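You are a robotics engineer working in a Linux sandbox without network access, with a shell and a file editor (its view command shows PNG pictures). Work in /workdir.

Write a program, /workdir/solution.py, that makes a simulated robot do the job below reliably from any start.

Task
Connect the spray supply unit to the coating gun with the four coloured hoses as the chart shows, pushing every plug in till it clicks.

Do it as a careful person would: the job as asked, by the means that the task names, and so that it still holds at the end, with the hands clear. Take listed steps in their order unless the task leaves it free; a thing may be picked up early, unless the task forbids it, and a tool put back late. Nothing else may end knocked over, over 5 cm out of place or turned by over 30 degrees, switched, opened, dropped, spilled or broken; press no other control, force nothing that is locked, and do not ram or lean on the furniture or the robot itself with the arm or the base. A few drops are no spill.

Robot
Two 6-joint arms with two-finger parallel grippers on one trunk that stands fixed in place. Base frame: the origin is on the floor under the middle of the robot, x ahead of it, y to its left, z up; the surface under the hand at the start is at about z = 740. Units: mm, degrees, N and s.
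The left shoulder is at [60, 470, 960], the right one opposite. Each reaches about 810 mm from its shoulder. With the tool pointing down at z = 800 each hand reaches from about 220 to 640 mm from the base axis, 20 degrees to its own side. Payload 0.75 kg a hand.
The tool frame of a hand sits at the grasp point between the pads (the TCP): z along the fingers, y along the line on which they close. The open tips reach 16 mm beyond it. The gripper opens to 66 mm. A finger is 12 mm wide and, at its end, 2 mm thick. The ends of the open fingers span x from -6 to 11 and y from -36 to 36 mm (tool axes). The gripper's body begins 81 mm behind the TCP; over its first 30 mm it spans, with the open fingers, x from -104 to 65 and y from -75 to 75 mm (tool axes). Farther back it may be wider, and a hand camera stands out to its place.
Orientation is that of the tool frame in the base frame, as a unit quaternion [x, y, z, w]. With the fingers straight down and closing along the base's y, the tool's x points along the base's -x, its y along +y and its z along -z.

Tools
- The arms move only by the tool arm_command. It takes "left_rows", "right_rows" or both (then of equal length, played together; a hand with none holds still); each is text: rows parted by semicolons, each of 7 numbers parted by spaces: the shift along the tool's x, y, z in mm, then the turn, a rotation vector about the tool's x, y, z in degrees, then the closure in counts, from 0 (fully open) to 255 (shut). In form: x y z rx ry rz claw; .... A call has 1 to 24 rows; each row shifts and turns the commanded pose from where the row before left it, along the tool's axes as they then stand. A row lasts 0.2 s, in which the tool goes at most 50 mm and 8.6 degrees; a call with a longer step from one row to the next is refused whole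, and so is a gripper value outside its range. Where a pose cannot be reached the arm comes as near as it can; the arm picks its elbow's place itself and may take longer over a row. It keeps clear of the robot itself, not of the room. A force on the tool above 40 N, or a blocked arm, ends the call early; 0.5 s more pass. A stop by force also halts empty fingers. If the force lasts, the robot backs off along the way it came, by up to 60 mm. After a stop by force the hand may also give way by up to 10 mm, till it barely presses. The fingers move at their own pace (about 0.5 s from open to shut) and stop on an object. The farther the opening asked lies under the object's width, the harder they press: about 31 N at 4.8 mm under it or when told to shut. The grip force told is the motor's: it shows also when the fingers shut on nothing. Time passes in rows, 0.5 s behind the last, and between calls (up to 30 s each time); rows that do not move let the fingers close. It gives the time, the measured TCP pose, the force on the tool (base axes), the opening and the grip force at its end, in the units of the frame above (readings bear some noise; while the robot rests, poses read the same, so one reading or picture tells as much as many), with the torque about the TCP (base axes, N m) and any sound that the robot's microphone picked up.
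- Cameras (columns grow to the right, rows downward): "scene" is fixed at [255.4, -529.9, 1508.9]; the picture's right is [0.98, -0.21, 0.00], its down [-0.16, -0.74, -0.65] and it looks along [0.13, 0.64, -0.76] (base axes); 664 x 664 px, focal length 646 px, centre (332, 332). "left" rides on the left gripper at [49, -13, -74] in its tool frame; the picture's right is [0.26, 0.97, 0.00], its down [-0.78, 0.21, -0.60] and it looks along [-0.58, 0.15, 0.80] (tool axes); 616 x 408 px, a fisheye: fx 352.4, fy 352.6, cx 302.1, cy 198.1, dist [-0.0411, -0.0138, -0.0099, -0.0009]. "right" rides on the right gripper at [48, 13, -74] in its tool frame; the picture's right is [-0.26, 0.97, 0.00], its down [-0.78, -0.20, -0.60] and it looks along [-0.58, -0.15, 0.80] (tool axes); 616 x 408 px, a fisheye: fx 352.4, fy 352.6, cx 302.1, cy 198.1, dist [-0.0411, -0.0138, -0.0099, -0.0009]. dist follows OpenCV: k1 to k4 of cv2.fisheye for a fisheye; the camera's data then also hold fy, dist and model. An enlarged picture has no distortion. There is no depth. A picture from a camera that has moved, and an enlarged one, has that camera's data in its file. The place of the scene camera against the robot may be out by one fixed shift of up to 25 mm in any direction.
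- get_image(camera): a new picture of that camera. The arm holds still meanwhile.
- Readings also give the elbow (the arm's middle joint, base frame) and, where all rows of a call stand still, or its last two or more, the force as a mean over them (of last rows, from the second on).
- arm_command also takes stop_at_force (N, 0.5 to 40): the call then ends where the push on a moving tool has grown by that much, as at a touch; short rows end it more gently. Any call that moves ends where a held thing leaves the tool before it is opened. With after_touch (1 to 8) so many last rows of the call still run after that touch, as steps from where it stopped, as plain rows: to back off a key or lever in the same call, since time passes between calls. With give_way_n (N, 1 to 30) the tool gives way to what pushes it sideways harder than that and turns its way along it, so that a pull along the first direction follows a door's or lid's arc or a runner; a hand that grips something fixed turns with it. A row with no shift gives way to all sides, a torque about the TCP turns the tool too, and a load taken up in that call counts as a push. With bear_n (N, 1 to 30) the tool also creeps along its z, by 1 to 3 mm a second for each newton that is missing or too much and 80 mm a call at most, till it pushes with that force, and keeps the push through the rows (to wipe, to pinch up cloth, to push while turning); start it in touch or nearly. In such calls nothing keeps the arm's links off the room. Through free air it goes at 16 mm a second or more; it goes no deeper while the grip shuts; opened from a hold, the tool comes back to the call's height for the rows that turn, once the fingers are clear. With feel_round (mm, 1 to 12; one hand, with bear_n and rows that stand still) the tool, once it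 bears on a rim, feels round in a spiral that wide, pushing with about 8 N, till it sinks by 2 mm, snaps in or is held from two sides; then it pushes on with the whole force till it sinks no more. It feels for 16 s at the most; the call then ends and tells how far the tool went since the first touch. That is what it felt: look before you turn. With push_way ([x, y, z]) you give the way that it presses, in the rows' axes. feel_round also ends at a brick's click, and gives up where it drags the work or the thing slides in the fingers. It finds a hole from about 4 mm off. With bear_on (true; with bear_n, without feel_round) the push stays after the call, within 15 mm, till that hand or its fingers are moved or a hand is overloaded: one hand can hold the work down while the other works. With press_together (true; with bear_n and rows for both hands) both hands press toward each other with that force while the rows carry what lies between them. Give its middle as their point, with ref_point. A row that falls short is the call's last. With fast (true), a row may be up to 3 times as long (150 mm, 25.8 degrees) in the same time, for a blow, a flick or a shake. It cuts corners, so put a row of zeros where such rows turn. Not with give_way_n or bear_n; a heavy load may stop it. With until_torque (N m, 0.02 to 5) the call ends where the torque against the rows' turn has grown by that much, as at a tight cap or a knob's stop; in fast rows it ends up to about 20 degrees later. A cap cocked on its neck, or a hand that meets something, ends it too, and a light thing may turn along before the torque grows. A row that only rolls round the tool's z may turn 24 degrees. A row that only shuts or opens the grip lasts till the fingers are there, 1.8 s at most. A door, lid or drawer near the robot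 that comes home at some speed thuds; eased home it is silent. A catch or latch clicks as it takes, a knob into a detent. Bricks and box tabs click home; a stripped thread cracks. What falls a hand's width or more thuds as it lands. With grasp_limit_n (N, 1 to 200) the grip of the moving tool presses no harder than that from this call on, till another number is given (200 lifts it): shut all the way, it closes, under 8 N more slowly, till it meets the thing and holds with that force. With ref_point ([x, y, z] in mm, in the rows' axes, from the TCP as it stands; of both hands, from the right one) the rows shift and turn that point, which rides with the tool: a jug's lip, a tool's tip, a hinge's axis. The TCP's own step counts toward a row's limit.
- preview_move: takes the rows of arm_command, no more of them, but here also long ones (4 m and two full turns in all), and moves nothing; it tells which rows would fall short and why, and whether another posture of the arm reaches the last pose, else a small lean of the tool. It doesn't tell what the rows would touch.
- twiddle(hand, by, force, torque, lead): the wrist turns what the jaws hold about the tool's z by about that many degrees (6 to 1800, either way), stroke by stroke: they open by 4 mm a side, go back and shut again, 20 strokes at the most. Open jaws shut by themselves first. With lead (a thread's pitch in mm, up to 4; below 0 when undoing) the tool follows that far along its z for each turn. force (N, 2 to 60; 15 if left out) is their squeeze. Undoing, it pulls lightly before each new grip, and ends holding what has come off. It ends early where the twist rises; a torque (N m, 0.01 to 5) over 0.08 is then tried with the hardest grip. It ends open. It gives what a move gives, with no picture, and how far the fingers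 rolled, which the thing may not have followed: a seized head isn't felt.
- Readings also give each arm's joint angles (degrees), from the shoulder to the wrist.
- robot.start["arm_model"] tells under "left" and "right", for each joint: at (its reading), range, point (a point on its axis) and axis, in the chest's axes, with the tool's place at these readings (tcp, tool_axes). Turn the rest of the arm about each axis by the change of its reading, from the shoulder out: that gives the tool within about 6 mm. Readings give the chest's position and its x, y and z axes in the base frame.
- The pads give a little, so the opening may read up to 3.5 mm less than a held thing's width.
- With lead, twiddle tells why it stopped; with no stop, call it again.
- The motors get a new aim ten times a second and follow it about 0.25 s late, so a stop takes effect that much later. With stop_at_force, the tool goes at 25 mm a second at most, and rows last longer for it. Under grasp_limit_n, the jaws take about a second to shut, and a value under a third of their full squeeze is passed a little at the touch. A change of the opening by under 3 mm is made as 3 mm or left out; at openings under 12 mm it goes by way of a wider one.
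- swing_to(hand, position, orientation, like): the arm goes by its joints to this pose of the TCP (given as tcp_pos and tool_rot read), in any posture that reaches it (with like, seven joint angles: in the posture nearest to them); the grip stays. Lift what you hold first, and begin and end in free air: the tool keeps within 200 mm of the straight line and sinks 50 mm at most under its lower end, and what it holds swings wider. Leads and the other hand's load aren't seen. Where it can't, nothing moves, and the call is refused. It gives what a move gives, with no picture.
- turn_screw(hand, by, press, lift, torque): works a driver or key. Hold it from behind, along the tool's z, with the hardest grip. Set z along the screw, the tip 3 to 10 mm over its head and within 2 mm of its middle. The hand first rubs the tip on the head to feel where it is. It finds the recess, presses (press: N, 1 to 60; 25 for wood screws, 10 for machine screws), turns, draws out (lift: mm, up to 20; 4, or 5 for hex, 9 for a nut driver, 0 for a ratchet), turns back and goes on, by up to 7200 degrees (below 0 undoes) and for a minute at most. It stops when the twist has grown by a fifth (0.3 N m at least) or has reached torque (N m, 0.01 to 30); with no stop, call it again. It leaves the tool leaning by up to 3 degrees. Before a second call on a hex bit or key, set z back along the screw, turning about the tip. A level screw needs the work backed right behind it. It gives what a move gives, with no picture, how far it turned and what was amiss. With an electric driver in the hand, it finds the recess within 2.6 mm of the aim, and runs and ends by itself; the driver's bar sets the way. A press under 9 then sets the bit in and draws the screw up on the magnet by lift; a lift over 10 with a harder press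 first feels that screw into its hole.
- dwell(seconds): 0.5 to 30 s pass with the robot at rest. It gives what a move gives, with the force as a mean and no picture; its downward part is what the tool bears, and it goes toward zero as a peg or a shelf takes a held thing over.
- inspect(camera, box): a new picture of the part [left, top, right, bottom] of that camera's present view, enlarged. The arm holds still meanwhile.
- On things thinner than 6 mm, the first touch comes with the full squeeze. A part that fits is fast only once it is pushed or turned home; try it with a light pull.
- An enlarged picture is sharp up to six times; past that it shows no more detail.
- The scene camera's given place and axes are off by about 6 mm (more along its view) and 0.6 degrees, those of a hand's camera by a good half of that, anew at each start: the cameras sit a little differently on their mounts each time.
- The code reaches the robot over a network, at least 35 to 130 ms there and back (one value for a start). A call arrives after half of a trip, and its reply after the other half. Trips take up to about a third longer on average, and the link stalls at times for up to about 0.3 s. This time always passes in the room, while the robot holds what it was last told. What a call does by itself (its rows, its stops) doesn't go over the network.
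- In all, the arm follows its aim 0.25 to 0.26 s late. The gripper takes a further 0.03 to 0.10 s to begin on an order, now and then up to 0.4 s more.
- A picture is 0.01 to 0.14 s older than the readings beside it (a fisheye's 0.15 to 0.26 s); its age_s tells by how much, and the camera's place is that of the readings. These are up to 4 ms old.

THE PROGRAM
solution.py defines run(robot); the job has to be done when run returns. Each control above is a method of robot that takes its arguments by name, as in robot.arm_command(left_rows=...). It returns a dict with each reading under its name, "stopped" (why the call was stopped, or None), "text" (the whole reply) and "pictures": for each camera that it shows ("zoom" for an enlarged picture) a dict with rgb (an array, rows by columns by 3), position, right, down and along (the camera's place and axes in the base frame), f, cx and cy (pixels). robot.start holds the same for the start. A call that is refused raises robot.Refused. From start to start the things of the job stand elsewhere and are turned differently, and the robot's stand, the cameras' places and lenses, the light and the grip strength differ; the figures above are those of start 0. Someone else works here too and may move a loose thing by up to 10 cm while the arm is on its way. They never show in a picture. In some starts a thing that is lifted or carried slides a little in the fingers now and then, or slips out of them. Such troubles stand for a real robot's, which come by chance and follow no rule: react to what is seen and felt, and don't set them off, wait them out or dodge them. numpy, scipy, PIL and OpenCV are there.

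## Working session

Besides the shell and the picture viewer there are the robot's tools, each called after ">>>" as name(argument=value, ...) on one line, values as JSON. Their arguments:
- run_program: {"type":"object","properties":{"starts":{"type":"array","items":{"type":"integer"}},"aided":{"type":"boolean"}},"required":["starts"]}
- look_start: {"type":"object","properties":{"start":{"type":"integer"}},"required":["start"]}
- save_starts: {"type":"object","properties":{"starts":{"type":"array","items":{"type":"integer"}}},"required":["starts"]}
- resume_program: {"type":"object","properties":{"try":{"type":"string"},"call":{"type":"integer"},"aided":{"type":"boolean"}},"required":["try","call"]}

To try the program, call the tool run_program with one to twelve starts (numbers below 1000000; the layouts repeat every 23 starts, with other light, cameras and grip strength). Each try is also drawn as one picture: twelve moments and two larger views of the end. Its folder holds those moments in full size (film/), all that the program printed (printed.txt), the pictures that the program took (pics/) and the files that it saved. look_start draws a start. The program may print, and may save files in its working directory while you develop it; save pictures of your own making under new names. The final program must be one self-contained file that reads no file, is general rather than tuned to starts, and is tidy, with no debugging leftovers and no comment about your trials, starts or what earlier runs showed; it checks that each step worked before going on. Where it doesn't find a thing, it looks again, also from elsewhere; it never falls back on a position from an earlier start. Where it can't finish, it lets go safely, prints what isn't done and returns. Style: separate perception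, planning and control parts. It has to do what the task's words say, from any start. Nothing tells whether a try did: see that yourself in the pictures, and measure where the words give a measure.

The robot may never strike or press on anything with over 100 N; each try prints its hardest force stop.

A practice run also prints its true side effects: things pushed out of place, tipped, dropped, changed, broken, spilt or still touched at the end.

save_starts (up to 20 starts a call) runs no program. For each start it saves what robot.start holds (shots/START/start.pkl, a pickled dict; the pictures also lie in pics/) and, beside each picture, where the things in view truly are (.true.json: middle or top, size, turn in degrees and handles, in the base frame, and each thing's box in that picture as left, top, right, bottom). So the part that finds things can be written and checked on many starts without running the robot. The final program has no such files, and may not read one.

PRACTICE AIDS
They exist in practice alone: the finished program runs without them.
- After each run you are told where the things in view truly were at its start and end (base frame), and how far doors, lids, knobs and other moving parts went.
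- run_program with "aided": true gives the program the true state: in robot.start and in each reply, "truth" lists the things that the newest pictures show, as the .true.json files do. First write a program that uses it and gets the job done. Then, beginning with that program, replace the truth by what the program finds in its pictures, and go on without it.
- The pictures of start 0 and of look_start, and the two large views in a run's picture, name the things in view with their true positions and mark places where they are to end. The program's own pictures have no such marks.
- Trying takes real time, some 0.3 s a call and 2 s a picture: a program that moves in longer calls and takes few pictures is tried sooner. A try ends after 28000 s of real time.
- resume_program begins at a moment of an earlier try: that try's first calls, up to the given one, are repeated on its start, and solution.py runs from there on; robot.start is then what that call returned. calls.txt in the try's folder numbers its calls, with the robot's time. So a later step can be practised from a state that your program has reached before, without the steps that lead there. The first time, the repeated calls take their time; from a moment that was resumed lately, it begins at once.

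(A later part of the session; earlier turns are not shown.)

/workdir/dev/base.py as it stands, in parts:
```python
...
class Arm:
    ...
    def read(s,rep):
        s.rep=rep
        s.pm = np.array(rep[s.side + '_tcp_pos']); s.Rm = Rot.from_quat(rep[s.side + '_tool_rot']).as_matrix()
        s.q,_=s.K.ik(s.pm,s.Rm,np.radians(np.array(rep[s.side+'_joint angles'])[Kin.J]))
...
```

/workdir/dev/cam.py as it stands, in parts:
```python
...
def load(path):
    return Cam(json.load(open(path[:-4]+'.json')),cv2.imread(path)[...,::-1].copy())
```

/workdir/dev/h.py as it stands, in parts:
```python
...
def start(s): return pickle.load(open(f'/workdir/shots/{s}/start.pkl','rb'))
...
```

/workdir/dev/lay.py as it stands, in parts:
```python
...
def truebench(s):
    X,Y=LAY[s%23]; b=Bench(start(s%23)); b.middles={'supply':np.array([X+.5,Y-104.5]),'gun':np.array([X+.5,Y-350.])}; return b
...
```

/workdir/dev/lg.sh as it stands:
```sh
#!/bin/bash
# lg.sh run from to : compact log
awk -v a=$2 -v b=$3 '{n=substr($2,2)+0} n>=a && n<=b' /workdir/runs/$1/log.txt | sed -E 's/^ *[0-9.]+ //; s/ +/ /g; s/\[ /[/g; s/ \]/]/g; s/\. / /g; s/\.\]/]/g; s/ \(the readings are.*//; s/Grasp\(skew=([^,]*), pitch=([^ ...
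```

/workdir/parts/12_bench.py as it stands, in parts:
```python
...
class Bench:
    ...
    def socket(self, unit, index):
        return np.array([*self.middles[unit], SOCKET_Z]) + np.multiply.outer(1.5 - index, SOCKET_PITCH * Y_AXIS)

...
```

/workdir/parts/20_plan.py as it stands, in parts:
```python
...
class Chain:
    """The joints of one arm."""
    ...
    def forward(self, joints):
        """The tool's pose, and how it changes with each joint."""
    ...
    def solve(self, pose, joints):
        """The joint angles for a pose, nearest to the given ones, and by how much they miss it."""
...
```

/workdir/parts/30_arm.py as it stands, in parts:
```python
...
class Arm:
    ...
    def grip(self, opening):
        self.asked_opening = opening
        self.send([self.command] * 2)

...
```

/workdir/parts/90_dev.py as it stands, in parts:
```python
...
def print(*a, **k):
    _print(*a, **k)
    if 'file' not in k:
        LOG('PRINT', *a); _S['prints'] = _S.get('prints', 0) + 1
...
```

```bash
cd /workdir && awk '$1==22||$1==26||$1==29||$1==36||$1==39' runs/022_start0/raw.txt | cut -c1-110; python3 - <<'E'
import pickle,numpy as np,glob
st=pickle.load(open('/workdir/shots/0/start.pkl','rb')); print(st['arm_model']['left']['range'], st['arm_model']['left']['at'])
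R=[]
for f in glob.glob('/workdir/runs/0[12]*/raw.txt'):
    a=np.loadtxt(f,ndmin=2)
    if a.size==0: continue
    for r in a:
        if np.abs(r[9:15]-[0,-.45,0,0,0,0]).max()>3.2 and abs(r[21])<25 and r[2]==0 and '022' in f: print(f[14:26],int(r[0]),int(r[1]),r[3:9].round(0),r[9:15].round(1),r[21:].round(0))
    R.append(a)
R=np.vstack(R); print(R[:,3:9].min(0),R[:,3:9].max(0))
E
```

```text
22 0 0 32.954 6.941 135.548 76.317 2.624 23.343 4.088 3.990 0.812 -40.212 -10.408 48.410 -1.302 -0.659 -0.673 
26 0 0 33.290 6.394 135.020 60.412 2.179 38.537 4.071 3.920 1.406 -20.801 -11.728 29.631 -1.082 -0.909 -1.043 
29 0 0 33.257 6.581 135.263 66.566 1.970 32.517 -3.057 18.753 -6.622 -64.107 -16.819 67.987 -0.565 -0.307 -0.1
36 0 0 32.909 7.126 134.300 77.612 3.209 20.580 4.372 3.872 1.645 -39.001 -12.541 48.498 -0.676 -0.660 -0.545 
39 0 0 32.824 7.691 134.529 87.889 3.226 10.933 -2.238 17.933 -6.137 96.554 11.497 -92.197 0.442 -0.363 0.910 
[[-175.0, 175.0], [-104.0, 70.0], [0.0, 0.0], [2.0, 178.0], [-175.0, 175.0], [-105.0, 126.0], [-175.0, 175.0]] [37.6, -5.5, 0.0, 95.72, -0.03, 90.33, 37.51]
022_start6/r 223 1 [ 63.  40.  83. -44.  24. 112.] [-0.9  7.8 -4.7 -2.5 -2.4  2.1] [ 7. 16. -8.]
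022_start6/r 297 1 [53. 48. 67. -2. 41. 54.] [-3.4  0.6 -0.1 -1.5 -1.4 -0.2] [-22.  -4.   9.]
022_start21/ 285 1 [47. 49. 71.  4. 24. 52.] [-3.5 -0.  -0.4 -1.6 -0.4  0.9] [-18.   1.   1.]
022_start21/ 317 1 [46. 46. 74. -7. 33. 57.] [-3.3  0.3 -0.8 -2.3 -0.6  1.3] [-24.  -4.   3.]
022_start2/r 225 1 [ 54.  47.  71. -10.  37.  61.] [-3.7 -0.1 -0.6 -2.  -1.   0. ] [-19.   1.   4.]
022_start2/r 260 1 [ 52.  44.  74. -12.  47.  57.] [-1.6  1.4  1.5 -0.7 -3.3 -0.7] [-22. -25.   3.]
022_start2/r 261 1 [ 52.  44.  74. -12.  47.  57.] [-2.3  1.2  1.3 -1.3 -3.5 -0.7] [-23. -18.   4.]
022_start2/r 262 1 [ 52.  44.  74. -12.  46.  57.] [-2.9  1.   1.4 -1.8 -3.6 -0.6] [-16.  -3.   6.]
022_start2/r 263 1 [ 52.  44.  74. -12.  46.  56.] [-3.4  1.   1.3 -2.2 -3.7 -0.3] [-19.  -1.   6.]
022_start2/r 264 1 [ 52.  44.  74. -12.  46.  56.] [-3.9  1.   1.2 -2.5 -3.8 -0.3] [-22.  -3.   5.]
022_start2/r 265 1 [ 52.  44.  74. -12.  46.  56.] [-4.1  1.   1.1 -2.5 -3.3 -0.1] [-21.  -1.   4.]
022_start11/ 39 0 [ 47.  23. 106. -27.  59.  81.] [ -0.8  14.4 -20.9   5.2  20.6  59.1] [-10.  10.   2.]
022_start14/ 214 1 [ 57.  48.  73. -33.  34.  88.] [-3.5  0.6 -0.9 -1.8 -0.1  0.1] [-24. -11.   3.]
022_start14/ 229 0 [ 66.  48.  79.  32.  33. -67.] [ 1.   2.9 -2.7  0.4 -0.4  1.1] [-6. 14.  6.]
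022_start14/ 230 0 [ 66.  48.  79.  31.  33. -67.] [ 1.   3.1 -2.9  0.6 -0.5  0.9] [-5. 12.  5.]
022_start14/ 231 0 [ 66.  48.  79.  32.  33. -67.] [ 1.   3.1 -2.9  0.3 -0.5  1.4] [-4. 11.  6.]
022_start14/ 236 0 [ 65.  43.  83.  32.  34. -67.] [ 1.   3.2 -2.8  0.5 -0.7  0.9] [-6. 16.  5.]
022_start14/ 238 0 [ 66.  46.  81.  32.  33. -67.] [ 1.1  3.1 -2.9  0.1 -0.4  1.1] [-7. 18.  5.]
022_start14/ 239 0 [ 66.  48.  79.  32.  32. -67.] [ 1.4  4.5 -4.5  0.  -0.5  1.8] [-7. 16.  6.]
022_start14/ 240 0 [ 66.  48.  79.  32.  32. -67.] [ 1.5  4.9 -4.7 -0.  -0.   2.2] [-5. 15.  6.]
022_start14/ 241 0 [ 66.  48.  79.  32.  32. -67.] [ 1.6  5.1 -4.9 -0.  -0.   2.5] [-6. 13.  5.]
022_start14/ 242 0 [ 66.  48.  79.  32.  32. -67.] [ 1.7  5.4 -5.2 -0.2 -0.1  2.7] [-5. 12.  6.]
022_start14/ 243 0 [ 66.  48.  79.  32.  32. -67.] [ 1.7  5.3 -5.1 -0.1 -0.2  2.7] [-5. 10.  6.]
022_start0/r 22 0 [ 33.   7. 136.  76.   3.  23.] [  4.1   4.    0.8 -40.2 -10.4  48.4] [3. 3. 2.]
022_start0/r 26 0 [ 33.   6. 135.  60.   2.  39.] [  4.1   3.9   1.4 -20.8 -11.7  29.6] [3. 2. 2.]
022_start0/r 28 0 [ 33.   6. 135.  66.   2.  33.] [ 0.3  0.7 -0.3 -5.  -0.   4.8] [2. 1. 1.]
022_start0/r 29 0 [ 33.   7. 135.  67.   2.  33.] [ -3.1  18.8  -6.6 -64.1 -16.8  68. ] [1. 2. 1.]
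022_start0/r 30 0 [ 33.   7. 135.  63.   2.  36.] [ 0.1  0.7 -1.1  3.9  1.  -3.7] [1. 3. 2.]
022_start0/r 31 0 [ 33. -10. 141.   6.  12.  93.] [-0.5 -0.8 -1.   5.3  0.5 -5.3] [12. -8. -7.]
022_start0/r 36 0 [ 33.   7. 134.  78.   3.  21.] [  4.4   3.9   1.6 -39.  -12.5  48.5] [1. 2. 2.]
022_start0/r 38 0 [ 33.   7. 134.  83.   3.  16.] [ 0.5  0.9 -0.3 -4.3 -0.2  4.1] [2. 1. 2.]
022_start0/r 39 0 [ 33.   8. 135.  88.   3.  11.] [ -2.2  17.9  -6.1  96.6  11.5 -92.2] [-3.  2.  2.]
022_start0/r 40 0 [ 33.   8. 134.  85.   3.  14.] [ 0.3  1.  -1.1  3.7  0.9 -3.7] [-2.  2.  1.]
022_start0/r 41 0 [ 32. -10. 141.  15.  12.  83.] [ 0.1  0.5 -1.5  7.3  0.  -7. ] [12. -9. -7.]
022_start0/r 87 0 [ 36.  27. 122. -58.  15. 168.] [ 0.   0.1  0.   3.7 -0.6 -3.9] [-10.   6.   9.]
[ -13.704  -35.907   41.688 -120.798    1.885  -92.336] [ 78.509  62.032 146.664  87.889 109.103 170.859]<stdin>:5: UserWarning: loadtxt: input contained no data: "/workdir/runs/018_start16/raw.txt"
<stdin>:5: UserWarning: loadtxt: input contained no data: "/workdir/runs/019_start16/raw.txt"
```

```bash
cd /workdir && dev/lg.sh 022_start14 222 232; echo; dev/lg.sh 022_start6 216 228; echo; dev/lg.sh 022_start11 36 41; grep -n "short\|clear" runs/022_start14/calls.txt | head -3; sed -n 230,231p runs/022_start14/calls.txt | cut -c1-400
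```

```text
#222 l move [250.7 -70.4 792.1] [-103.9 30 0] err [-1.3 0.5 -0.3] [0.3 -0.2 -0.2] F [-6.1 16 5.7] open 28.0
#223 fit_plug v223 yellow [245.2 -93.2 749.4] head -94.2 tilt 3.4 moved [-0.5 -0.7 -1] inhand [0 0.9 48.2] pitch 25.8 sup 0.73 match 0.92 TRUE [246.0, -96.0, 749.0] yaw 266.0 tilt 90 ERR [-0
#224 l move [248 -79.9 775.6] [-104.2 30 0] err [-1.6 1.2 -0.4] [0.4 -0.1 0.2] F [-6.2 15.6 5.2] open 28.0
#225 l move [248 -79.9 775.6] [-104.2 30 0] err [-3.1 -0.2 -0.4] [0.2 0.2 -0.4] F [-8.3 16.8 5.1] open 28.0
#226 l move [248 -79.9 775.6] [-104.2 30 0] err [-0.8 1 -1.5] [0.3 -0.1 -0.1] F [8 -18.6 -9.7] open 28.0
#227 l move [245.8 -88.6 760] [-104.2 30 0] err [-0 4.4 5.3] [0.2 0.1 -0.1] F [-6.3 16.9 6] open 28.0
#228 l move [245.8 -88.6 760] [-104.2 30 0] err [0 4 5.4] [0.1 0.2 -0.1] F [-6.2 14.8 6.3] open 28.0
#229 l move [245.8 -88.6 760] [-104.2 30 0] err [0 3.6 5.4] [0.1 0.2 -0.1] F [-5.7 14.2 5.7] open 28.0
#230 l move [245.8 -88.6 760] [-104.2 30 0] err [0 3.5 5.4] [0.1 0.1 -0] F [-5 11.9 5.4] open 28.0
#231 l grip 28 28.0
#232 l move [254.7 -51.6 826.1] [-104.4 30 -0.1] err [-0.5 3.8 11] [0 0.3 0] F [7.3 -16.4 -7.5] open 28.0
#232 PRINT yellow hose to socket 1 of the gun unit: the left arm did not get to its place
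#232 CONNECT yellow hose to socket 1 of the gun unit 2
#232 plan left G(-10,30,0,-3,28) cost 2.8 True 0

#216 r move [223.7 -105.7 763.2] [-108.1 38 -10] err [1.2 1.1 2.2] [0 -0.4 -0.2] F [11.5 22.5 -9.4] open 27.8
#217 r move [223.7 -105.7 763.2] [-108.1 38 -10] err [0.9 -0.5 0.1] [0.2 -0.4 -0.2] F [8.3 12.8 -0.6] open 27.8
#218 r grip 19.0 18.9
#219 r move [223.4 -106.2 762.5] [-108.1 38 -10] err [1.6 1.6 1.9] [0.5 -0.1 0.1] F [-4.4 -11.5 1] open 18.8
#220 r grip 0 16.1
#221 r move [242.5 -74.8 807.6] [-108 37.5 -10] err [-0.5 2.4 3.4] [0.5 -0.2 0.4] F [-11.1 -22.3 3.8] open 15.8
#222 fit_plug v222 yellow [238.5 -78.9 796.7] head -102.2 tilt 3.0 moved [0.1 -1.5 -4.3] inhand [2.8 1.3 16.2] pitch 32.7 sup 0.52 match 0.81 TRUE [230.0, -84.0, 794.0] yaw 256.0 tilt 90 ERR
#224 r move [401.4 65.1 803] [-6.9 27.2 34.7] err [-1.4 -0.9 2.2] [-0.3 0 0.1] F [-7.9 -14.5 6.9] open 15.4
#225 fit_plug v225 yellow [407.6 73.5 793.2] head -2.4 tilt -0.8 moved [1.1 -0.3 -0.2] inhand [1.8 1.1 16.8] pitch 30.2 sup 0.55 match 0.87 TRUE [405.0, 73.0, 790.0] yaw -56.0 tilt 86 ERR [2
#225 fit_ring v225 [458.8 69.4 793.2] guess [463.3 69.4 792.5] sup 0.76
#226 r move [413.5 60.2 806.2] [-5 25.8 33.6] err [-0.7 1 0.3] [0.2 0.2 -0.1] F [-8.2 -12.5 4.9] open 15.4
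#227 fit_plug v227 yellow [419.7 70.6 793.8] head -0.2 tilt -2.8 moved [0.5 0 -0.3] inhand [1.5 1 17.2] pitch 30.4 sup 0.60 match 0.64 TRUE [416.0, 70.0, 791.0] yaw -59.0 tilt 85 ERR [3.7 0.
#227 PUSH socket [458.7 69.1 793.2] sup 0.71 vs bench [-4.6 -0.3 2.7] roll 32 grip [-7.5 -1 15.6] [-2.5 30.4 1.5]
#228 r move [420.9 59.9 806.5] [-4.3 26.4 33.4] err [-0.8 -0.2 -0.2] [-0.1 0.1 -0.2] F [-11.1 -17 4.2] open 15.4

#36 l move [398.3 276.1 760.9] [-94.4 -0 38] err [0.4 -1.4 -0.2] [-0.1 -0.1 -0.2] F [-7 5.1 8.5] open 4.5
#37 l grip 15 14.5
#38 l move [355.7 278.2 815.7] [-94.1 0.6 38.3] err [1.7 -0.1 3.5] [-0.3 -0.5 0.2] F [9 -7.6 -7.8] open 14.5
#38 CONNECT blue hose to socket 1 of the supply unit 2
#38 plan left G(0,30,0,-3,28) cost 0.5 True 0
#40 l move [404 222.9 832.5] [85.6 30 0] err [-1.9 -0.5 -0.9] [0.4 0.3 -0.2] F [-4.2 3.5 2.7] open 65.6
#41 found v41 blue [404.7 312.4 748.3] head 91 match 0.93 TRUE [406.0, 310.0, 749.0] yaw 90.0 tilt 90 ERR [-1.3 2.4 -0.7]
#41 fit_plug v41 blue [404.8 311.2 749.1] head 93.3 tilt 1.8 moved [0.1 -1.2 0.8] inhand [-34.2 2 116.1] pitch 28.4 sup 0.60 match 0.93 TRUE [406.0, 310.0, 749.0] yaw 90.0 tilt 90 ERR [-1.2 
#41 plan left G(0,30,0,-3,28) cost 0.4 True 176
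230 371.7 s arm_command
231 373.0 s arm_command
```

```bash
cd /workdir && cat dev/scan.py | head -30; grep -h -i "short\|keep" runs/018_start16/printed.txt runs/019_start16/printed.txt runs/018_start16/log.txt runs/019_start16/log.txt | sed -E 's/[0-9.-]+/N/g' | cut -c1-300 | sort | uniq -c | sort -rn | head; ls runs/019_start16; grep -n preview runs/019_start16/solution.py
```

```text
from lay import *
import collections
D=pickle.load(open('/workdir/runs/019_start16/scan.pkl','rb'))
print(collections.Counter(tuple(sorted(set(re.findall(r'row \d+: ([^;]*)',t)))) for *_,t in D))
bad=np.array([f'row {n}:' in t for _,_,n,t in D]); other=np.array(['row ' in t and 'every' not in t for *_,t in D])&~bad
H=Pose(np.array([d[0] for d in D]),np.array([d[1] for d in D])); print(bad.sum(),other.sum())
P=H.place(hand_points(28))
W=H.p-200*H.R[:,:,2]
im=np.full((760,1500,3),255,np.uint8)
for p,b,w in zip(P,bad,W):
    k=p[:,0].argmin(); q=p[k]
    c=(0,0,255) if b else (0,160,0)
    cv2.circle(im,(int((q[1]+150)*.85),int(350-q[0])*1),3,c,-1)
    cv2.circle(im,(int(800+q[0]*2),int((1100-q[2])*2)),3,c,-1)
# occupancy by good poses
for p in P[~bad]:
    for q in p[(p[:,0]<300)]: cv2.circle(im,(int((q[1]+150)*.85),int(740-q[0])),1,(int(np.clip(q[2]-760,0,255)),100,0),-1)
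cv2.imwrite('/workdir/tmp/scan.png',im)
G=P[~bad].reshape(-1,3)
for z in range(740,1060,30):
    print(z,[int(G[(abs(G[:,2]-z-15)<15)&(abs(G[:,1]-y)<25),0].min(initial=999)) for y in range(-50,750,50)])
      4 (N, N, N) N N [ N  N N N  N N] stretch N left hand would fall short: row N (row N: the arm would meet the robot's body; short by N mm and N degrees; no clear posture reaches the last pose from here; it does with the tool turned by [N, N, N] degrees about the base axes) 
      1 (N, N, N) N N [ N  N  N N  N N] stretch N left hand would fall short: row N (row N: the arm would meet the robot's body; short by N mm and N degrees; no clear posture reaches the last pose from here; it does with the tool turned by [N, N, N] degrees about the base axes) 
      1 (N, N, N) N N [ N  N  N N   N N] stretch N left hand would fall short: row N (row N: the arm would meet the robot's body; short by N mm and N degrees; no clear posture reaches the last pose from here; it does with the tool turned by [N, N, N] degrees about the base axes) 
      1 (N, N, N) N N [ N   N N N  N N] stretch N left hand would fall short: row N (row N: the arm would meet the robot's body; short by N mm and N degrees; no clear posture reaches the last pose from here; it does with the tool turned by [N, N, N] degrees about the base axes) {'stopped': None, 'left hand 
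      1 (N, N, N) N N [ N   N N   N  N  N] stretch N left hand would fall short: row N (row N: the arm would meet the robot's body; short by N mm and N degrees; no clear posture reaches the last pose from here; it does with the tool turned by [N, N, N] degrees about the base axes) 
calls.txt
film
film.png
log.txt
pics
printed.txt
raw.txt
scan.pkl
solution.py
start.pkl
1475:        t = robot.preview_move(left_rows=';'.join(rows))
```

```bash
cd /workdir && cat > dev/pushes.py <<'E'
import sys,re,glob
from lay import *
def nums(s): return np.array(re.findall(r'-?\d+\.?\d*',s),float)
allp='-a' in sys.argv; n=ok=0
for d in [a for a in sys.argv[1:] if a!='-a']:
    s=int(d.split('start')[1]); b=truebench(s); L=open(d+'/log.txt').read().split('\n'); fit=None
    for i,l in enumerate(L):
        if 'fit_plug' in l: fit=l
        if 'CONNECT' in l: name=l.split('CONNECT')[1].split(); col=name[0]; idx=int(name[4])-1; unit=name[7]
        if 'PUSH' in l and fit:
            est=nums(fit.split(col)[1].split('head')[0]); so=nums(l.split('socket')[1])[:4]; grip=nums(l.split('grip')[1]); roll=nums(l.split('roll')[1])[0]
            tr=''
            if 'TRUE' in fit:
                t=nums(fit.split('TRUE')[1])[:5]; off=est-t[:3]; hd=nums(fit.split('head')[1])[:2]
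                tr='yawerr %.0f tilterr %.0f'%((t[3]-hd[0]+90)%180-90,t[4]-90-hd[1])+' serr %s'%(so[:3]-off-b.socket(unit,idx)).round(1)
            seq=[];out='-';side=''
            for m in L[i+1:]:
                if 'snap' in m: out='SNAP'
                if ' push ' in m:
                    v=nums(m.split('push')[1].split('dq')[0]); F=nums(m.split('F [')[1].split(']')[0]); side=m.split()[2]
                    seq.append((v[0],v[1],v[2],v[3],-F[0]))
                    if 'stopped' in m and out!='SNAP': out='STOP'
                elif 'relax' in m or 'PRINT' in m: break
            n+=1; ok+=out=='SNAP'
            if allp or out!='SNAP': print(s,col[0],unit[0],idx,side,l.split()[1],'roll',int(roll),'pitch',int(grip[4]),'sup',so[3],tr,out,' '.join('%d:%.1f,%.1f,%.1f/%.0f'%x for x in seq[-2:]))
print(ok,n)
E
cd dev; python3 pushes.py ../runs/022_*
```

```text
10 r s 2 l #37 roll -1 pitch 37 sup 0.83 yawerr -1 tilterr 0 serr [-1.6 -0.5 -0.1] - 36:-4.1,0.2,-0.2/24 42:-4.0,0.4,-0.2/24
10 r s 2 l #48 roll -1 pitch 35 sup 0.85 yawerr 0 tilterr 0 serr [-1.5 -0.8  0. ] - 36:-4.3,-0.1,-0.3/22 42:-4.2,-0.1,-0.4/25
10 y s 1 l #90 roll 0 pitch 22 sup 0.82 yawerr -0 tilterr 0 serr [-1.2 -0.9  0.4] - 36:-3.4,0.1,-1.3/26 42:-2.9,0.1,-1.3/29
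10 b g 2 l #173 roll 0 pitch 28 sup 0.76 yawerr -1 tilterr 0 serr [-2.4 -0.5  1.3] - 36:-3.6,-0.1,-0.2/24 42:-3.1,-0.0,-0.3/22
10 b g 2 l #206 roll -5 pitch 20 sup 0.76 yawerr -0 tilterr 0 serr [-2.6 -0.2  0.8] STOP 30:-3.3,-0.3,0.0/35 36:-2.1,-0.1,-0.2/-6
11 b s 0 l #53 roll 0 pitch 30 sup 0.82 yawerr 1 tilterr -0 serr [-1.6 -0.6 -0.2] - 36:-3.9,0.0,-0.5/35 42:-1.5,0.0,-0.6/26
11 r g 3 r #183 roll 25 pitch 22 sup 0.8 yawerr -3 tilterr -0 serr [-2.2  0.1  0.5] STOP 30:-3.6,-0.1,-0.5/31 36:-1.5,0.0,-0.6/-4
13 b g 2 r #139 roll 20 pitch 21 sup 0.76 yawerr 0 tilterr 0 serr [-3.1  0.3  1.1] STOP 16:-5.7,-0.4,0.1/28 24:-3.9,-0.5,-0.3/1
13 b g 2 r #147 roll 20 pitch 23 sup 0.76 yawerr 0 tilterr 0 serr [-2.9  0.   0.4] STOP 24:-4.0,-0.5,-1.3/29 30:-3.2,-0.1,-1.3/-1
13 b g 2 r #156 roll 20 pitch 22 sup 0.75 yawerr -0 tilterr 1 serr [-2.6  0.1  0.1] STOP 16:-4.8,0.2,-0.5/19 24:-3.9,0.4,-0.8/1
13 b g 2 r #164 roll 20 pitch 23 sup 0.76 yawerr 1 tilterr 0 serr [-3.1 -0.5  1. ] STOP 24:-4.4,0.0,-0.8/30 30:-3.9,-0.0,-0.8/2
13 b g 2 r #193 roll 20 pitch 22 sup 0.75 yawerr -1 tilterr 1 serr [-1.4 -0.4 -0.2] STOP 30:-4.4,-0.3,-0.5/29 36:-2.3,-0.4,-0.9/-4
13 r g 3 r #221 roll 10 pitch 22 sup 0.74 yawerr 0 tilterr 0 serr [-3.1  0.1  1.1] STOP 24:-3.6,-0.2,-0.7/34 30:-3.3,-0.3,-0.7/3
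13 r g 3 r #230 roll 10 pitch 21 sup 0.75 yawerr 1 tilterr -0 serr [-3.1 -0.2  0.4] STOP 30:-3.5,-0.1,-0.9/23 36:-3.2,-0.3,-0.8/1
13 r g 3 r #240 roll 10 pitch 22 sup 0.75 yawerr 1 tilterr 0 serr [-2.4 -0.5  0.9] STOP 24:-4.2,-0.2,-0.3/30 30:-3.8,-0.2,-0.3/1
13 r g 3 r #249 roll 10 pitch 24 sup 0.76 yawerr 2 tilterr -0 serr [-3.1 -0.3  0.9] STOP 24:-4.6,-0.8,-0.3/30 30:-3.8,-0.4,-0.4/-2
13 r g 3 r #278 roll 2 pitch 38 sup 0.63 yawerr 0 tilterr 0 serr [-2.6 -0.3  0. ] STOP 24:-4.2,-0.5,-0.6/28 30:-3.7,-0.5,-0.5/2
13 r g 3 r #287 roll 2 pitch 36 sup 0.64 yawerr 0 tilterr 0 serr [-3.  -0.3  0.3] STOP 30:-3.7,-0.1,-0.2/29 36:-2.3,-0.5,0.1/-2
14 y s 1 l #44 roll 0 pitch 29 sup 0.75 yawerr -0 tilterr -0 serr [-1.8  0.   0.4] - 36:-4.5,0.1,0.1/29 42:-4.0,0.3,-0.9/30
2 r s 2 l #39 roll 5 pitch 23 sup 0.77 yawerr -1 tilterr 0 serr [-0.7 -0.2 -0.4] - 36:-4.9,0.3,-0.8/28 42:-4.4,0.4,-1.0/24
2 r s 2 l #50 roll 5 pitch 17 sup 0.78 yawerr 2 tilterr 1 serr [-0.8 -0.2  0.2] - 36:-5.1,-0.4,-0.6/28 42:-4.5,-0.4,-0.7/26
21 w s 3 l #135 roll 1 pitch 27 sup 0.83 yawerr 0 tilterr -2 serr [ 0.1 -0.6 -0.2] - 16:-8.3,0.0,0.1/22 24:-7.2,0.0,-0.1/21
21 r g 3 r #202 roll 0 pitch 21 sup 0.73 yawerr -0 tilterr 0 serr [-2.  -0.3  0.3] - 36:-4.2,0.5,-1.1/18 42:-3.9,0.5,-1.2/28
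21 r g 3 r #213 roll 0 pitch 20 sup 0.74 yawerr -0 tilterr 0 serr [-1.8 -0.3  0.7] STOP 36:-4.1,0.5,-0.5/34 42:-4.1,0.0,-0.2/8
21 y g 0 r #248 roll 30 pitch 28 sup 0.75 yawerr -2 tilterr 0 serr [-2.5 -0.3  0.4] - 36:-4.4,0.4,-0.1/31 42:-3.8,-0.1,-0.3/31
21 y g 0 r #259 roll 30 pitch 28 sup 0.73 yawerr -1 tilterr -0 serr [-1.9 -0.3 -0.2] STOP 16:-5.3,0.4,0.0/21 24:-4.0,0.3,-0.1/2
21 y g 0 r #267 roll 30 pitch 25 sup 0.75 yawerr 1 tilterr 0 serr [-2.2  0.   0.8] STOP 30:-4.2,0.3,-0.2/25 36:-3.7,-0.5,-0.4/4
3 r g 3 r #156 roll 5 pitch 22 sup 0.7 yawerr -0 tilterr 0 serr [-2.8 -0.3  0.9] STOP 24:-4.4,-1.0,-0.4/26 30:-3.1,-0.5,-0.6/-5
3 r g 3 r #165 roll 5 pitch 22 sup 0.7 yawerr -0 tilterr 0 serr [-2.4  0.5  0.2] STOP 24:-4.6,-0.8,-0.6/31 30:-3.9,-0.6,-0.8/-5
3 r g 3 r #174 roll 5 pitch 22 sup 0.7 yawerr 0 tilterr 1 serr [-2.1 -0.4  1. ] STOP 24:-4.7,-0.8,-0.4/29 30:-3.5,-0.4,-0.7/-2
3 r g 3 r #183 roll 5 pitch 22 sup 0.71 yawerr 0 tilterr 0 serr [-2.1  0.4  0.5] STOP 24:-4.2,-0.8,-0.3/22 30:-3.8,-0.8,-0.5/6
3 b g 2 r #209 roll 10 pitch 31 sup 0.71 yawerr 2 tilterr 0 serr [-2.3  0.2  0.4] STOP 24:-4.2,-1.1,-0.3/30 30:-3.4,-0.3,-1.0/-2
3 b g 2 r #218 roll 10 pitch 29 sup 0.72 yawerr -0 tilterr 0 serr [-2.1 -0.1  0.2] STOP 16:-4.8,-0.9,0.1/28 24:-3.5,0.1,-2.2/-5
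3 b g 2 r #226 roll 10 pitch 24 sup 0.7 yawerr -2 tilterr 0 serr [-2.2  0.2  0.1] STOP 24:-4.3,-0.6,-0.8/32 30:-4.4,-0.3,-0.8/7
3 b g 2 r #235 roll 10 pitch 22 sup 0.72 yawerr -0 tilterr 0 serr [-3.  -0.4  0.3] STOP 24:-4.5,-1.0,-0.4/21 30:-3.6,-0.3,-0.7/3
3 b g 2 r #268 roll 16 pitch 30 sup 0.73 yawerr 0 tilterr 0 serr [-3.   0.2  0.8] STOP 24:-4.5,-0.8,-0.5/30 30:-3.6,-0.6,-0.7/5
3 b g 2 r #277 roll 16 pitch 29 sup 0.74 yawerr 0 tilterr -0 serr [-3.   0.3  0.3] STOP 24:-4.2,-0.8,-0.4/30 30:-3.6,-0.6,-0.4/6
3 b g 2 r #286 roll 16 pitch 30 sup 0.75 yawerr 1 tilterr 0 serr [-2.8 -0.5  0.1] STOP 24:-4.0,-0.7,-0.9/29 30:-3.5,-0.5,-0.7/6
3 b g 2 r #295 roll 16 pitch 29 sup 0.75 yawerr 0 tilterr 1 serr [-3.2  0.5  0.1] STOP 30:-3.7,-1.1,-0.9/29 36:-3.5,-0.7,-1.0/5
3 y g 0 r #326 roll 34 pitch 29 sup 0.68 yawerr -1 tilterr 1 serr [-0.9 -0.3  0.1] STOP 36:-4.7,-0.3,-1.2/26 42:-4.9,0.4,-1.3/-5
3 y g 0 r #337 roll 34 pitch 25 sup 0.67 yawerr 1 tilterr -0 serr [-2.5  0.   0.5] STOP 24:-5.2,-0.7,-0.3/23 30:-4.8,-0.1,-0.5/-4
3 y g 0 r #346 roll 34 pitch 25 sup 0.71 yawerr -0 tilterr -0 serr [-2.  -0.2  0.7] STOP 24:-5.7,-0.3,-1.6/20 30:-4.8,0.2,-1.7/-6
3 y g 0 r #355 roll 34 pitch 23 sup 0.7 yawerr -0 tilterr 0 serr [-2.5 -0.5  0.3] STOP 7:-7.0,-0.2,-0.7/25 16:-5.9,-0.2,-0.7/-5
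6 b s 0 l #37 roll -1 pitch 26 sup 0.79 yawerr -2 tilterr -1 serr [-1.  -0.9  0.1] - 36:-5.5,0.2,-0.8/25 42:-4.7,0.3,-0.4/28
6 w s 3 l #123 roll -1 pitch 27 sup 0.78 yawerr -0 tilterr 0 serr [-0.9 -0.6  0. ] - 36:-5.5,-0.0,-0.3/25 42:-5.0,-0.0,-0.6/23
6 y g 0 r #227 roll 32 pitch 30 sup 0.71 yawerr -59 tilterr -2 serr [-1.5 -0.5 -0.1] - 16:-7.9,1.0,0.1/14 24:-7.3,0.8,0.2/16
6 w g 1 r #280 roll 20 pitch 20 sup 0.74 yawerr -1 tilterr 0 serr [-2.8  0.1  0.4] STOP 30:-2.5,0.5,-0.8/32 36:-2.5,-0.0,-0.8/1
7 b s 0 l #38 roll 0 pitch 29 sup 0.78 yawerr -1 tilterr 0 serr [-2.  -0.9  0.1] - 36:-3.3,0.9,-2.2/26 42:-3.1,1.0,-2.2/29
7 y g 0 r #209 roll 20 pitch 22 sup 0.76 yawerr -3 tilterr -0 serr [-2.6 -0.4  1.1] STOP 30:-3.3,-0.4,-0.6/27 36:-3.2,-0.3,-0.6/4
7 y g 0 r #219 roll 20 pitch 22 sup 0.77 yawerr -4 tilterr 0 serr [-2.8 -0.4  0.8] STOP 24:-4.1,-0.4,-0.4/24 30:-3.5,-0.1,-0.6/5
7 y g 0 r #228 roll 20 pitch 23 sup 0.76 yawerr -3 tilterr -1 serr [-3.   0.2  0.7] STOP 30:-3.6,-0.6,-0.4/29 36:-1.3,-0.3,-0.4/-1
74 125
```

```bash
cd /workdir && python3 - <<'E'
import numpy as np,glob
np.set_printoptions(suppress=True,precision=2,linewidth=200)
for f in sorted(glob.glob('runs/022*/raw.txt'))[:12]:
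    a=np.loadtxt(f)
    for side in (0,1):
        b=a[(a[:,1]==side)&(a[:,2]==0)&(np.abs(a[:,9:15]).max(1)<5)]
        if len(b)<40: continue
        K=[];O=[];S=[]
        for j in range(6):
            x=b[:,9+j]; y=b[:,15+j]; A=np.c_[x,np.ones(len(x))]
            w=np.ones(len(x))
            for _ in range(10):
                c=np.linalg.lstsq(A*w[:,None],y*w,rcond=None)[0]; r=y-A@c; s=1.5*np.median(abs(r)); w=1/np.sqrt(1+(r/s)**2)
            K.append(c[0]);O.append(-c[1]/c[0]);S.append(s)
        print(f[9:16],side,'K',np.array(K),'zero',np.array(O),'res',np.array(S))
E
W=230 dev/lg.sh 022_start13 139 146 | grep -v fit_
```

```text
start0/ 0 K [-1.59 -0.88 -4.45  0.03 -1.75 -0.01] zero [ 0.12 -0.32  0.89 -2.59  0.65  0.36] res [0.68 1.59 2.15 0.53 1.73 0.09]
start10 0 K [-2.08 -0.8  -4.99 -0.3  -1.37 -0.  ] zero [0.19 0.38 0.46 0.79 0.84 1.77] res [0.84 1.11 2.5  0.49 2.06 0.06]
start11 0 K [-2.08 -1.01 -6.59 -0.41 -3.03  0.01] zero [-0.04  0.33  0.43  0.09  0.23  0.46] res [0.58 1.86 2.43 0.43 1.61 0.08]
start13 0 K [-2.11 -1.65 -7.27 -0.28 -2.98 -0.01] zero [-0.06  0.15  0.33  0.2   0.11  0.47] res [0.59 1.49 1.46 0.48 1.11 0.05]
start13 1 K [-2.22  0.24 -6.4  -0.68 -2.38  0.01] zero [ 0.03 -5.14  0.12  0.07  0.97 -0.08] res [0.74 1.11 2.45 0.49 2.86 0.06]
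start14 0 K [-1.14 -0.36 -6.45 -0.45 -2.33 -0.03] zero [ 0.29  1.46 -0.07  0.21  0.36  0.45] res [0.73 1.15 1.63 0.56 1.79 0.08]
start18 0 K [-1.66 -0.86 -6.76 -0.95 -4.36 -0.04] zero [-0.06  0.71 -0.04 -0.19  0.02  0.47] res [0.57 2.11 2.65 0.52 1.96 0.07]
start18 1 K [-2.51 -1.03 -5.81 -0.89 -3.36 -0.02] zero [-0.05  0.63  0.42 -0.16  0.06  0.29] res [0.73 2.28 3.23 0.36 2.8  0.06]
start2/ 0 K [-2.35 -1.36 -6.6  -1.09 -3.15 -0.01] zero [-0.08  0.36  0.42  0.23 -0.07  1.9 ] res [0.67 1.57 2.38 0.49 1.48 0.06]
start2/ 1 K [-2.16 -0.82 -2.92 -1.06 -0.05  0.01] zero [-0.25  1.11  1.17 -0.14 27.05 -0.28] res [1.58 1.88 4.58 0.54 2.77 0.07]
start20 0 K [-2.27 -1.31 -6.63 -0.97 -2.67  0.01] zero [-0.06  0.64  0.18 -0.31  0.37 -0.99] res [0.69 1.73 1.82 0.52 2.04 0.07]
start20 1 K [-2.53 -1.42 -5.96 -1.02 -2.75  0.  ] zero [-0.08  0.4   0.44  0.05  0.3   6.51] res [0.86 2.14 2.98 0.59 2.   0.04]
start21 0 K [-2.15 -0.34 -6.96 -0.54 -3.74  0.01] zero [-0.05  1.95  0.24  0.36  0.11 -0.72] res [0.69 1.6  2.98 0.66 1.81 0.07]
start21 1 K [-2.72 -0.48 -4.89 -0.75 -1.41 -0.  ] zero [0.01 1.86 0.15 0.09 1.32 2.11] res [0.7  1.4  3.19 0.4  2.08 0.06]
start3/ 0 K [-1.65 -1.66 -6.39 -0.44 -2.6  -0.02] zero [-0.12  0.5   0.03 -0.21  0.21  0.97] res [0.61 1.47 1.37 0.36 1.81 0.07]
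start3/ 1 K [-2.29  0.44 -7.05 -0.53 -0.51 -0.03] zero [ 0.   -2.73 -0.11  0.51  5.35  0.35] res [0.93 1.39 2.95 0.58 2.9  0.06]
start6/ 0 K [-2.43 -1.17 -6.47 -0.68 -2.64 -0.04] zero [-0.07  0.52  0.21 -0.11  0.46  0.08] res [0.64 1.15 1.66 0.39 1.38 0.08]
start6/ 1 K [-2.72 -0.66 -6.21 -0.99 -1.88  0.01] zero [-0.17  1.3   0.21  0.08  0.65  0.19] res [0.77 2.01 2.45 0.38 2.64 0.07]
start7/ 0 K [-2.2  -0.2  -6.05 -0.99 -1.53 -0.01] zero [-0.    2.85  0.21  0.1   0.7   1.27] res [0.55 1.44 2.2  0.53 2.23 0.06]
start7/ 1 K [-1.92  0.32 -4.4  -0.39 -0.7  -0.  ] zero [ 0.2  -2.95  0.4   0.07  3.81  1.78] res [0.96 1.29 3.89 0.44 2.55 0.06]
#139 PUSH socket [504.6 -22.8 792.7] sup 0.76 vs bench [-4.5 0.1 2.2] roll 20 grip [-3.5 -0.3 12.2] [0.4 21.9 -0.2]
#140 r move [470.7 -27.3 804.6] [-0.3 19.9 19.8] err [0.6 -0.8 -0.2] [0.1 0.1 -0.1] F [-15.6 -15.5 3.4] open 15.6
#141 r move [478.7 -27.3 804.6] [-0.3 19.9 19.8] err [-0.6 -0.3 0.4] [0.2 0.1 -0.1] F [-15.4 -15.5 2.1] open 15.6
#142 r push 7 off [-6.5 -0.5 -0.3] [0.1 0.1 -0.1] dq [-0 -1 3 2 -1 -0] F [-14.7 -11.7 4.8] [] 
#143 r push 16 off [-5.7 -0.4 0.1] [0.1 0.1 0] dq [-1 -2 3 3 -1 -3] F [-28 -21.5 4.8] [] 
#144 [] stopped in row 2 (right hand): force at 40 N
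#144 r push 24 off [-3.9 -0.5 -0.3] [-0.2 -0 -0] dq [-1 -0 1 -1 1 -0] F [-0.7 -1.7 -0.2] [] stopped in row 2 (right hand): force at 40 N
#145 r relax [486.7 -27.9 804.3] [3.2 4.7 -1.4]
#146 r move [462.7 -27.3 804.6] [-0.3 19.9 19.8] err [1.2 -1.6 0.4] [-0.2 -0.7 0.3] F [16 17.3 -6.2] open 15.4
```

```bash
cd /workdir/dev && cat > stiff.py <<'E'
from lay import *
def robust(A,y):
    w=np.ones(len(y))
    for _ in range(10):
        c=np.linalg.lstsq(A*w[:,None],y*w,rcond=None)[0]; r=y-A@c; s=1.5*np.median(abs(r)); w=1/np.sqrt(1+(r/s)**2)
    return c,s
for run,side in (('022_start13',0),('022_start13',1),('022_start3',1),('022_start21',0)):
    a=np.loadtxt(f'/workdir/runs/{run}/raw.txt'); st=pickle.load(open(f'/workdir/runs/{run}/start.pkl','rb')); c=Chain(st,['left','right'][side])
    b=a[(a[:,1]==side)&(a[:,2]==0)&(np.abs(a[:,9:15]).max(1)<5)]
    J=np.array([c.forward(q)[1] for q in b[:,3:9]]); Jv=J[:,:3]/1000; Jw=J[:,3:]/200; F=b[:,21:24]; dq=b[:,9:15]
    print(run,side,len(b))
    for name,B in (('full',np.linalg.inv(np.concatenate([Jv,Jw],1).transpose(0,2,1))[:,:3]),('lin',np.linalg.pinv(Jv.transpose(0,2,1)))):
        A=np.concatenate([B*dq[:,None],B],2).reshape(-1,12); k,s=robust(A,-F.ravel()); print(' ',name,k,'res %.2f'%s)
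    for j in range(6):
        k,s=robust(np.c_[dq,np.ones(len(b))],-b[:,15+j]); print('   tau',j,k,'res %.2f'%s)
E
python3 stiff.py
```

```text
022_start13 0 93
  full [ 1.98  1.93  4.85  0.37  0.57 -0.3   0.58  1.63 -0.62 -0.6   0.69 -0.74] res 2.59
  lin [   2.77    2.      7.88    0.12    3.65 -464.08   -0.7    -1.03   -1.19    0.83   -2.79  173.8 ] res 2.55
   tau 0 [ 1.95  0.25 -0.25  0.16  0.28  0.01  0.28] res 0.58
   tau 1 [-0.42  1.31  2.16  0.16  0.1   0.84 -0.33] res 0.71
   tau 2 [-1.56 -0.56  6.98  1.39  2.14  1.3  -1.7 ] res 1.09
   tau 3 [ 0.24  0.14  0.75  0.04  0.31  0.1  -0.11] res 0.18
   tau 4 [-0.17 -0.99  2.68 -0.42  2.21  0.36 -0.96] res 0.70
   tau 5 [ 0.02 -0.02 -0.03  0.03  0.02  0.05  0.01] res 0.03
022_start13 1 136
  full [ 1.6   2.11  3.26 -0.94  0.03 -0.4  -0.08  0.14 -0.37 -0.25 -0.57 -0.35] res 3.80
  lin [     1.7       1.44      7.63      5.8       1.89    874.       -0.68     -2.35      2.56      2.34     -3.18 -10561.19] res 4.06
   tau 0 [ 2.63  0.38 -0.49  0.52 -0.63 -1.04 -0.04] res 0.65
   tau 1 [-0.71  1.46  3.22  0.11  1.1   0.91 -0.21] res 1.24
   tau 2 [-1.15 -0.88  5.32  3.1   0.53  3.67 -0.6 ] res 2.36
   tau 3 [0.3  0.1  0.4  0.28 0.17 0.28 0.01] res 0.28
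   tau 4 [-0.26 -1.08  2.73  0.92  0.83  1.19 -0.28] res 1.12
   tau 5 [ 0.03  0.02  0.01  0.    0.04 -0.01 -0.  ] res 0.07
022_start3 1 193
  full [ 1.32  2.71  2.92 -1.26 -0.99  0.52 -2.36 -0.94 -0.69  3.08 -0.74  2.88] res 4.72
  lin [    2.11     2.01     8.17     5.36     3.62  -785.58    -0.96    -3.15     3.1      4.3     -4.48 -3651.95] res 4.59
   tau 0 [ 2.85  0.24 -0.69  0.18 -0.59 -0.68 -0.24] res 0.63
   tau 1 [-1.06  1.04  3.6   0.65  1.01  0.5   0.36] res 1.16
   tau 2 [-1.87 -1.73  6.51  2.63  2.68  2.22  0.59] res 2.19
   tau 3 [ 0.14 -0.01  0.48  0.53  0.21  0.54  0.02] res 0.25
   tau 4 [-0.88 -1.53  3.18  1.1   1.92  0.93  0.18] res 1.20
   tau 5 [-0.01  0.    0.03  0.07  0.03  0.1  -0.  ] res 0.05
022_start21 0 110
  full [ 1.79  3.04  3.85  0.71 -0.69 -0.52  0.29  0.86 -0.42 -0.51 -0.19 -0.67] res 3.68
  lin [     1.79      2.02      7.03      2.65      3.64 -19289.52     -0.25     -1.73      0.49     -0.65     -3.81  -2058.11] res 3.49
   tau 0 [ 2.13  0.36 -0.26  0.13  0.27  0.07  0.17] res 0.47
   tau 1 [-0.15  1.24  2.71 -0.78  0.88 -0.18  0.17] res 0.89
   tau 2 [ 0.17 -1.29  6.27 -0.89  3.39  0.   -0.32] res 2.08
   tau 3 [ 0.67  0.07  0.36  0.02  0.26 -0.01 -0.03] res 0.33
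   tau 4 [ 0.58 -1.18  2.42 -0.66  1.94 -0.4  -0.22] res 1.05
   tau 5 [ 0.04  0.01 -0.01  0.01  0.02 -0.03  0.  ] res 0.05
```

```bash
cd /workdir/dev && cat > stiff.py <<'E'
from lay import *
def robust(A,y):
    w=np.ones(len(y))
    for _ in range(10):
        c=np.linalg.lstsq(A*w[:,None],y*w,rcond=None)[0]; r=y-A@c; s=1.5*np.median(abs(r)); w=1/np.sqrt(1+(r/s)**2)
    return c,s
def data(run,side,kind):
    a=np.loadtxt(f'/workdir/runs/{run}/raw.txt'); st=pickle.load(open(f'/workdir/runs/{run}/start.pkl','rb')); c=Chain(st,['left','right'][side])
    N=[]
    for l in open(f'/workdir/runs/{run}/log.txt'):
        if kind=='free' and ' move ' in l and float(l.split('open')[1])>18 or kind=='push' and ' push ' in l: N.append(int(l.split('#')[1].split()[0]))
    b=a[(a[:,1]==side)&(a[:,2]==0)&(np.abs(a[:,9:15]).max(1)<7)&np.isin(a[:,0],N)]
    J=np.array([c.forward(q)[1] for q in b[:,3:9]]); Jv=J[:,:3]/1000; Jw=J[:,3:]/200; F=b[:,21:24]; dq=b[:,9:15]
    M=np.array([np.linalg.lstsq(w.T,t-v.T@f,rcond=None)[0] for v,w,t,f in zip(Jv,Jw,b[:,15:21],F)])
    return Jv,Jw,F,M,dq,b
if __name__=='__main__':
  for run,side in (('022_start13',0),('022_start7',1),('022_start21',0)):
    Jv,Jw,F,M,dq,b=data(run,side,'free'); print(run,side,len(b),'M rms',M.std(0))
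    JT=np.concatenate([Jv,Jw],1).transpose(0,2,1)
    for lam in (0,.1,.3,1,3,100):
        B=np.linalg.solve(JT.transpose(0,2,1)@JT+np.diag([0,0,0,1,1,1])*lam,JT.transpose(0,2,1))[:,:3]
        A=np.concatenate([(B*dq[:,None])[...,:5],B[...,1:3]],2).reshape(-1,7); k,s=robust(A,-F.ravel()); print(' ',lam,k,'res %.2f'%s)
    for j in range(6):
        k,s=robust(np.c_[dq,np.ones(len(b))],-b[:,15+j]); print('   tau',j,k,'res %.2f'%s)
  Jv,Jw,F,M,dq,b=data('022_start21',0,'push')
  for r in zip(b[:14,0],dq,F,M): print(*r)
E
python3 stiff.py
```

```text
022_start13 0 32 M rms [0.27 0.25 0.16]
  0 [ 0.3   2.    3.91  1.32  0.6   0.3  -1.12] res 1.50
  0.1 [ 0.13  2.11  4.46  1.03  1.36  0.35 -1.21] res 1.76
  0.3 [ 0.57  2.08  5.52  0.17  2.23  0.41 -1.44] res 1.71
  1 [ 1.11  1.91  7.6   0.29  3.84  0.34 -1.99] res 1.74
  3 [ 1.37  1.82  8.36  0.81  4.94  0.29 -1.8 ] res 1.96
  100 [ 1.71  1.76  8.62  1.21  5.28  0.4  -1.4 ] res 2.16
   tau 0 [-0.28 -0.23 -0.52  0.66 -0.31  0.78 -0.05] res 0.23
   tau 1 [ 0.25  1.3   2.13 -0.43 -0.83 -0.57 -0.14] res 0.33
   tau 2 [-3.62 -0.73  6.53  0.1   0.26 -2.51 -0.87] res 0.71
   tau 3 [ 0.13  0.07  0.39 -0.02  0.05 -0.23  0.12] res 0.08
   tau 4 [-1.43 -1.04  3.34 -0.23  0.72 -1.33 -0.9 ] res 0.29
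   tau 5 [ 0.01 -0.03 -0.03  0.12 -0.01  0.12  0.02] res 0.02
022_start7 1 54 M rms [0.24 0.3  0.1 ]
  0 [-0.09  2.47  2.13 -1.61 -0.28  0.02 -0.11] res 3.40
  0.1 [-0.1   2.6   2.38 -0.07 -0.24 -0.09 -0.06] res 3.71
  0.3 [ 0.09  2.78  2.81  0.38 -0.24 -0.16 -0.13] res 4.02
  1 [ 0.17  2.65  3.57  0.28 -0.09  0.07 -0.14] res 4.33
  3 [ 0.12  2.28  4.37  0.16  0.23  0.45 -0.13] res 5.14
  100 [ 0.03  1.92  5.41  0.05  0.58  0.77 -0.32] res 5.17
   tau 0 [ 1.15  0.11 -0.29  0.07 -0.19 -1.02 -0.09] res 0.36
   tau 1 [ 0.62  1.6   3.11 -1.84  1.07 -0.63 -0.28] res 0.53
   tau 2 [ 0.12 -1.02  6.77 -1.65  2.05  1.67 -1.04] res 1.28
   tau 3 [-0.45  0.06  0.03  0.43  0.08  0.72 -0.04] res 0.22
   tau 4 [-0.91 -1.36  2.9  -0.86  1.35  1.01 -0.46] res 0.68
   tau 5 [-0.05 -0.02  0.03  0.04  0.04  0.06 -0.  ] res 0.04
022_start21 0 38 M rms [0.19 0.22 0.12]
  0 [-0.31  3.18  2.13 -0.34 -0.5   0.54  0.68] res 2.41
  0.1 [-0.34  3.29  2.32 -0.45 -0.67  0.56  0.8 ] res 2.82
  0.3 [-0.09  3.26  2.67  0.59 -0.46  0.59  0.76] res 2.98
  1 [0.44 2.79 3.96 1.38 1.8  0.57 0.4 ] res 3.08
  3 [0.98 2.18 5.65 2.11 4.51 0.66 0.17] res 3.09
  100 [1.62 2.04 6.55 3.1  4.9  0.75 0.29] res 3.43
   tau 0 [ 0.49 -0.12 -0.44 -0.52 -0.54  0.07 -0.24] res 0.53
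   tau 1 [-0.49  1.26  2.28 -0.99  0.99 -0.54  0.56] res 0.59
   tau 2 [ 0.7  -0.9   4.55 -2.54  2.85 -3.13  0.98] res 1.59
   tau 3 [-0.14  0.12  0.05  0.25  0.42 -0.1   0.16] res 0.19
   tau 4 [ 1.89 -0.97  2.16 -1.45  1.68 -2.07  0.22] res 0.65
   tau 5 [-0.09 -0.04 -0.07  0.09 -0.06  0.08  0.02] res 0.03
40.0 [-0.78  0.39 -0.65 -0.43 -0.67 -0.44] [-22.6  13.2   3.6] [-0.22 -0.19  0.11]
41.0 [-1.13  0.18 -0.77 -0.98 -1.06 -0.33] [-19.    7.4   3.9] [0.15 0.62 0.14]
42.0 [-1.51  0.06 -0.69 -1.33 -1.47 -0.49] [-30.1  13.7   5.3] [-0.16 -0.05  0.06]
43.0 [-1.88  0.22 -1.03 -1.75 -1.55 -0.54] [-26.7   8.    7.7] [0.43 0.53 0.12]
44.0 [-1.95  0.   -0.77 -1.87 -1.47 -0.23] [-33.1  11.1   5.3] [0.07 0.47 0.2 ]
88.0 [-0.48  0.72 -0.75 -0.56 -0.4  -0.18] [-20.8   9.3   5.2] [-0.23 -0.15 -0.13]
89.0 [-0.73  0.48 -0.88 -0.8  -0.74  0.18] [-19.8   6.    4.9] [0.13 0.35 0.24]
90.0 [-0.95  0.48 -1.13 -1.06 -0.76  0.14] [-26.4   7.    7.7] [0.19 0.34 0.15]
91.0 [-1.18  0.44 -1.16 -1.41 -0.96  0.22] [-29.7   9.9   5.3] [-0.2   0.02 -0.16]
92.0 [-1.41  0.31 -1.16 -1.13 -1.08 -0.15] [-29.7   7.4   8.2] [0.09 0.4  0.24]
93.0 [-1.54  0.29 -1.23 -1.68 -1.09  0.39] [-34.8   8.9   6.7] [-0.06  0.17 -0.11]
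114.0 [-0.53  0.45 -0.43 -0.06 -0.87 -0.1 ] [-25.2  10.4   5.7] [-0.14 -0.28  0.06]
115.0 [-0.9   0.23 -0.74 -0.23 -1.26 -0.06] [-25.1  10.2   4.4] [-0.02  0.32  0.09]
116.0 [-1.25  0.17 -0.92 -0.38 -1.45 -0.48] [-26.1   7.6   6.8] [0.05 0.55 0.11]
```

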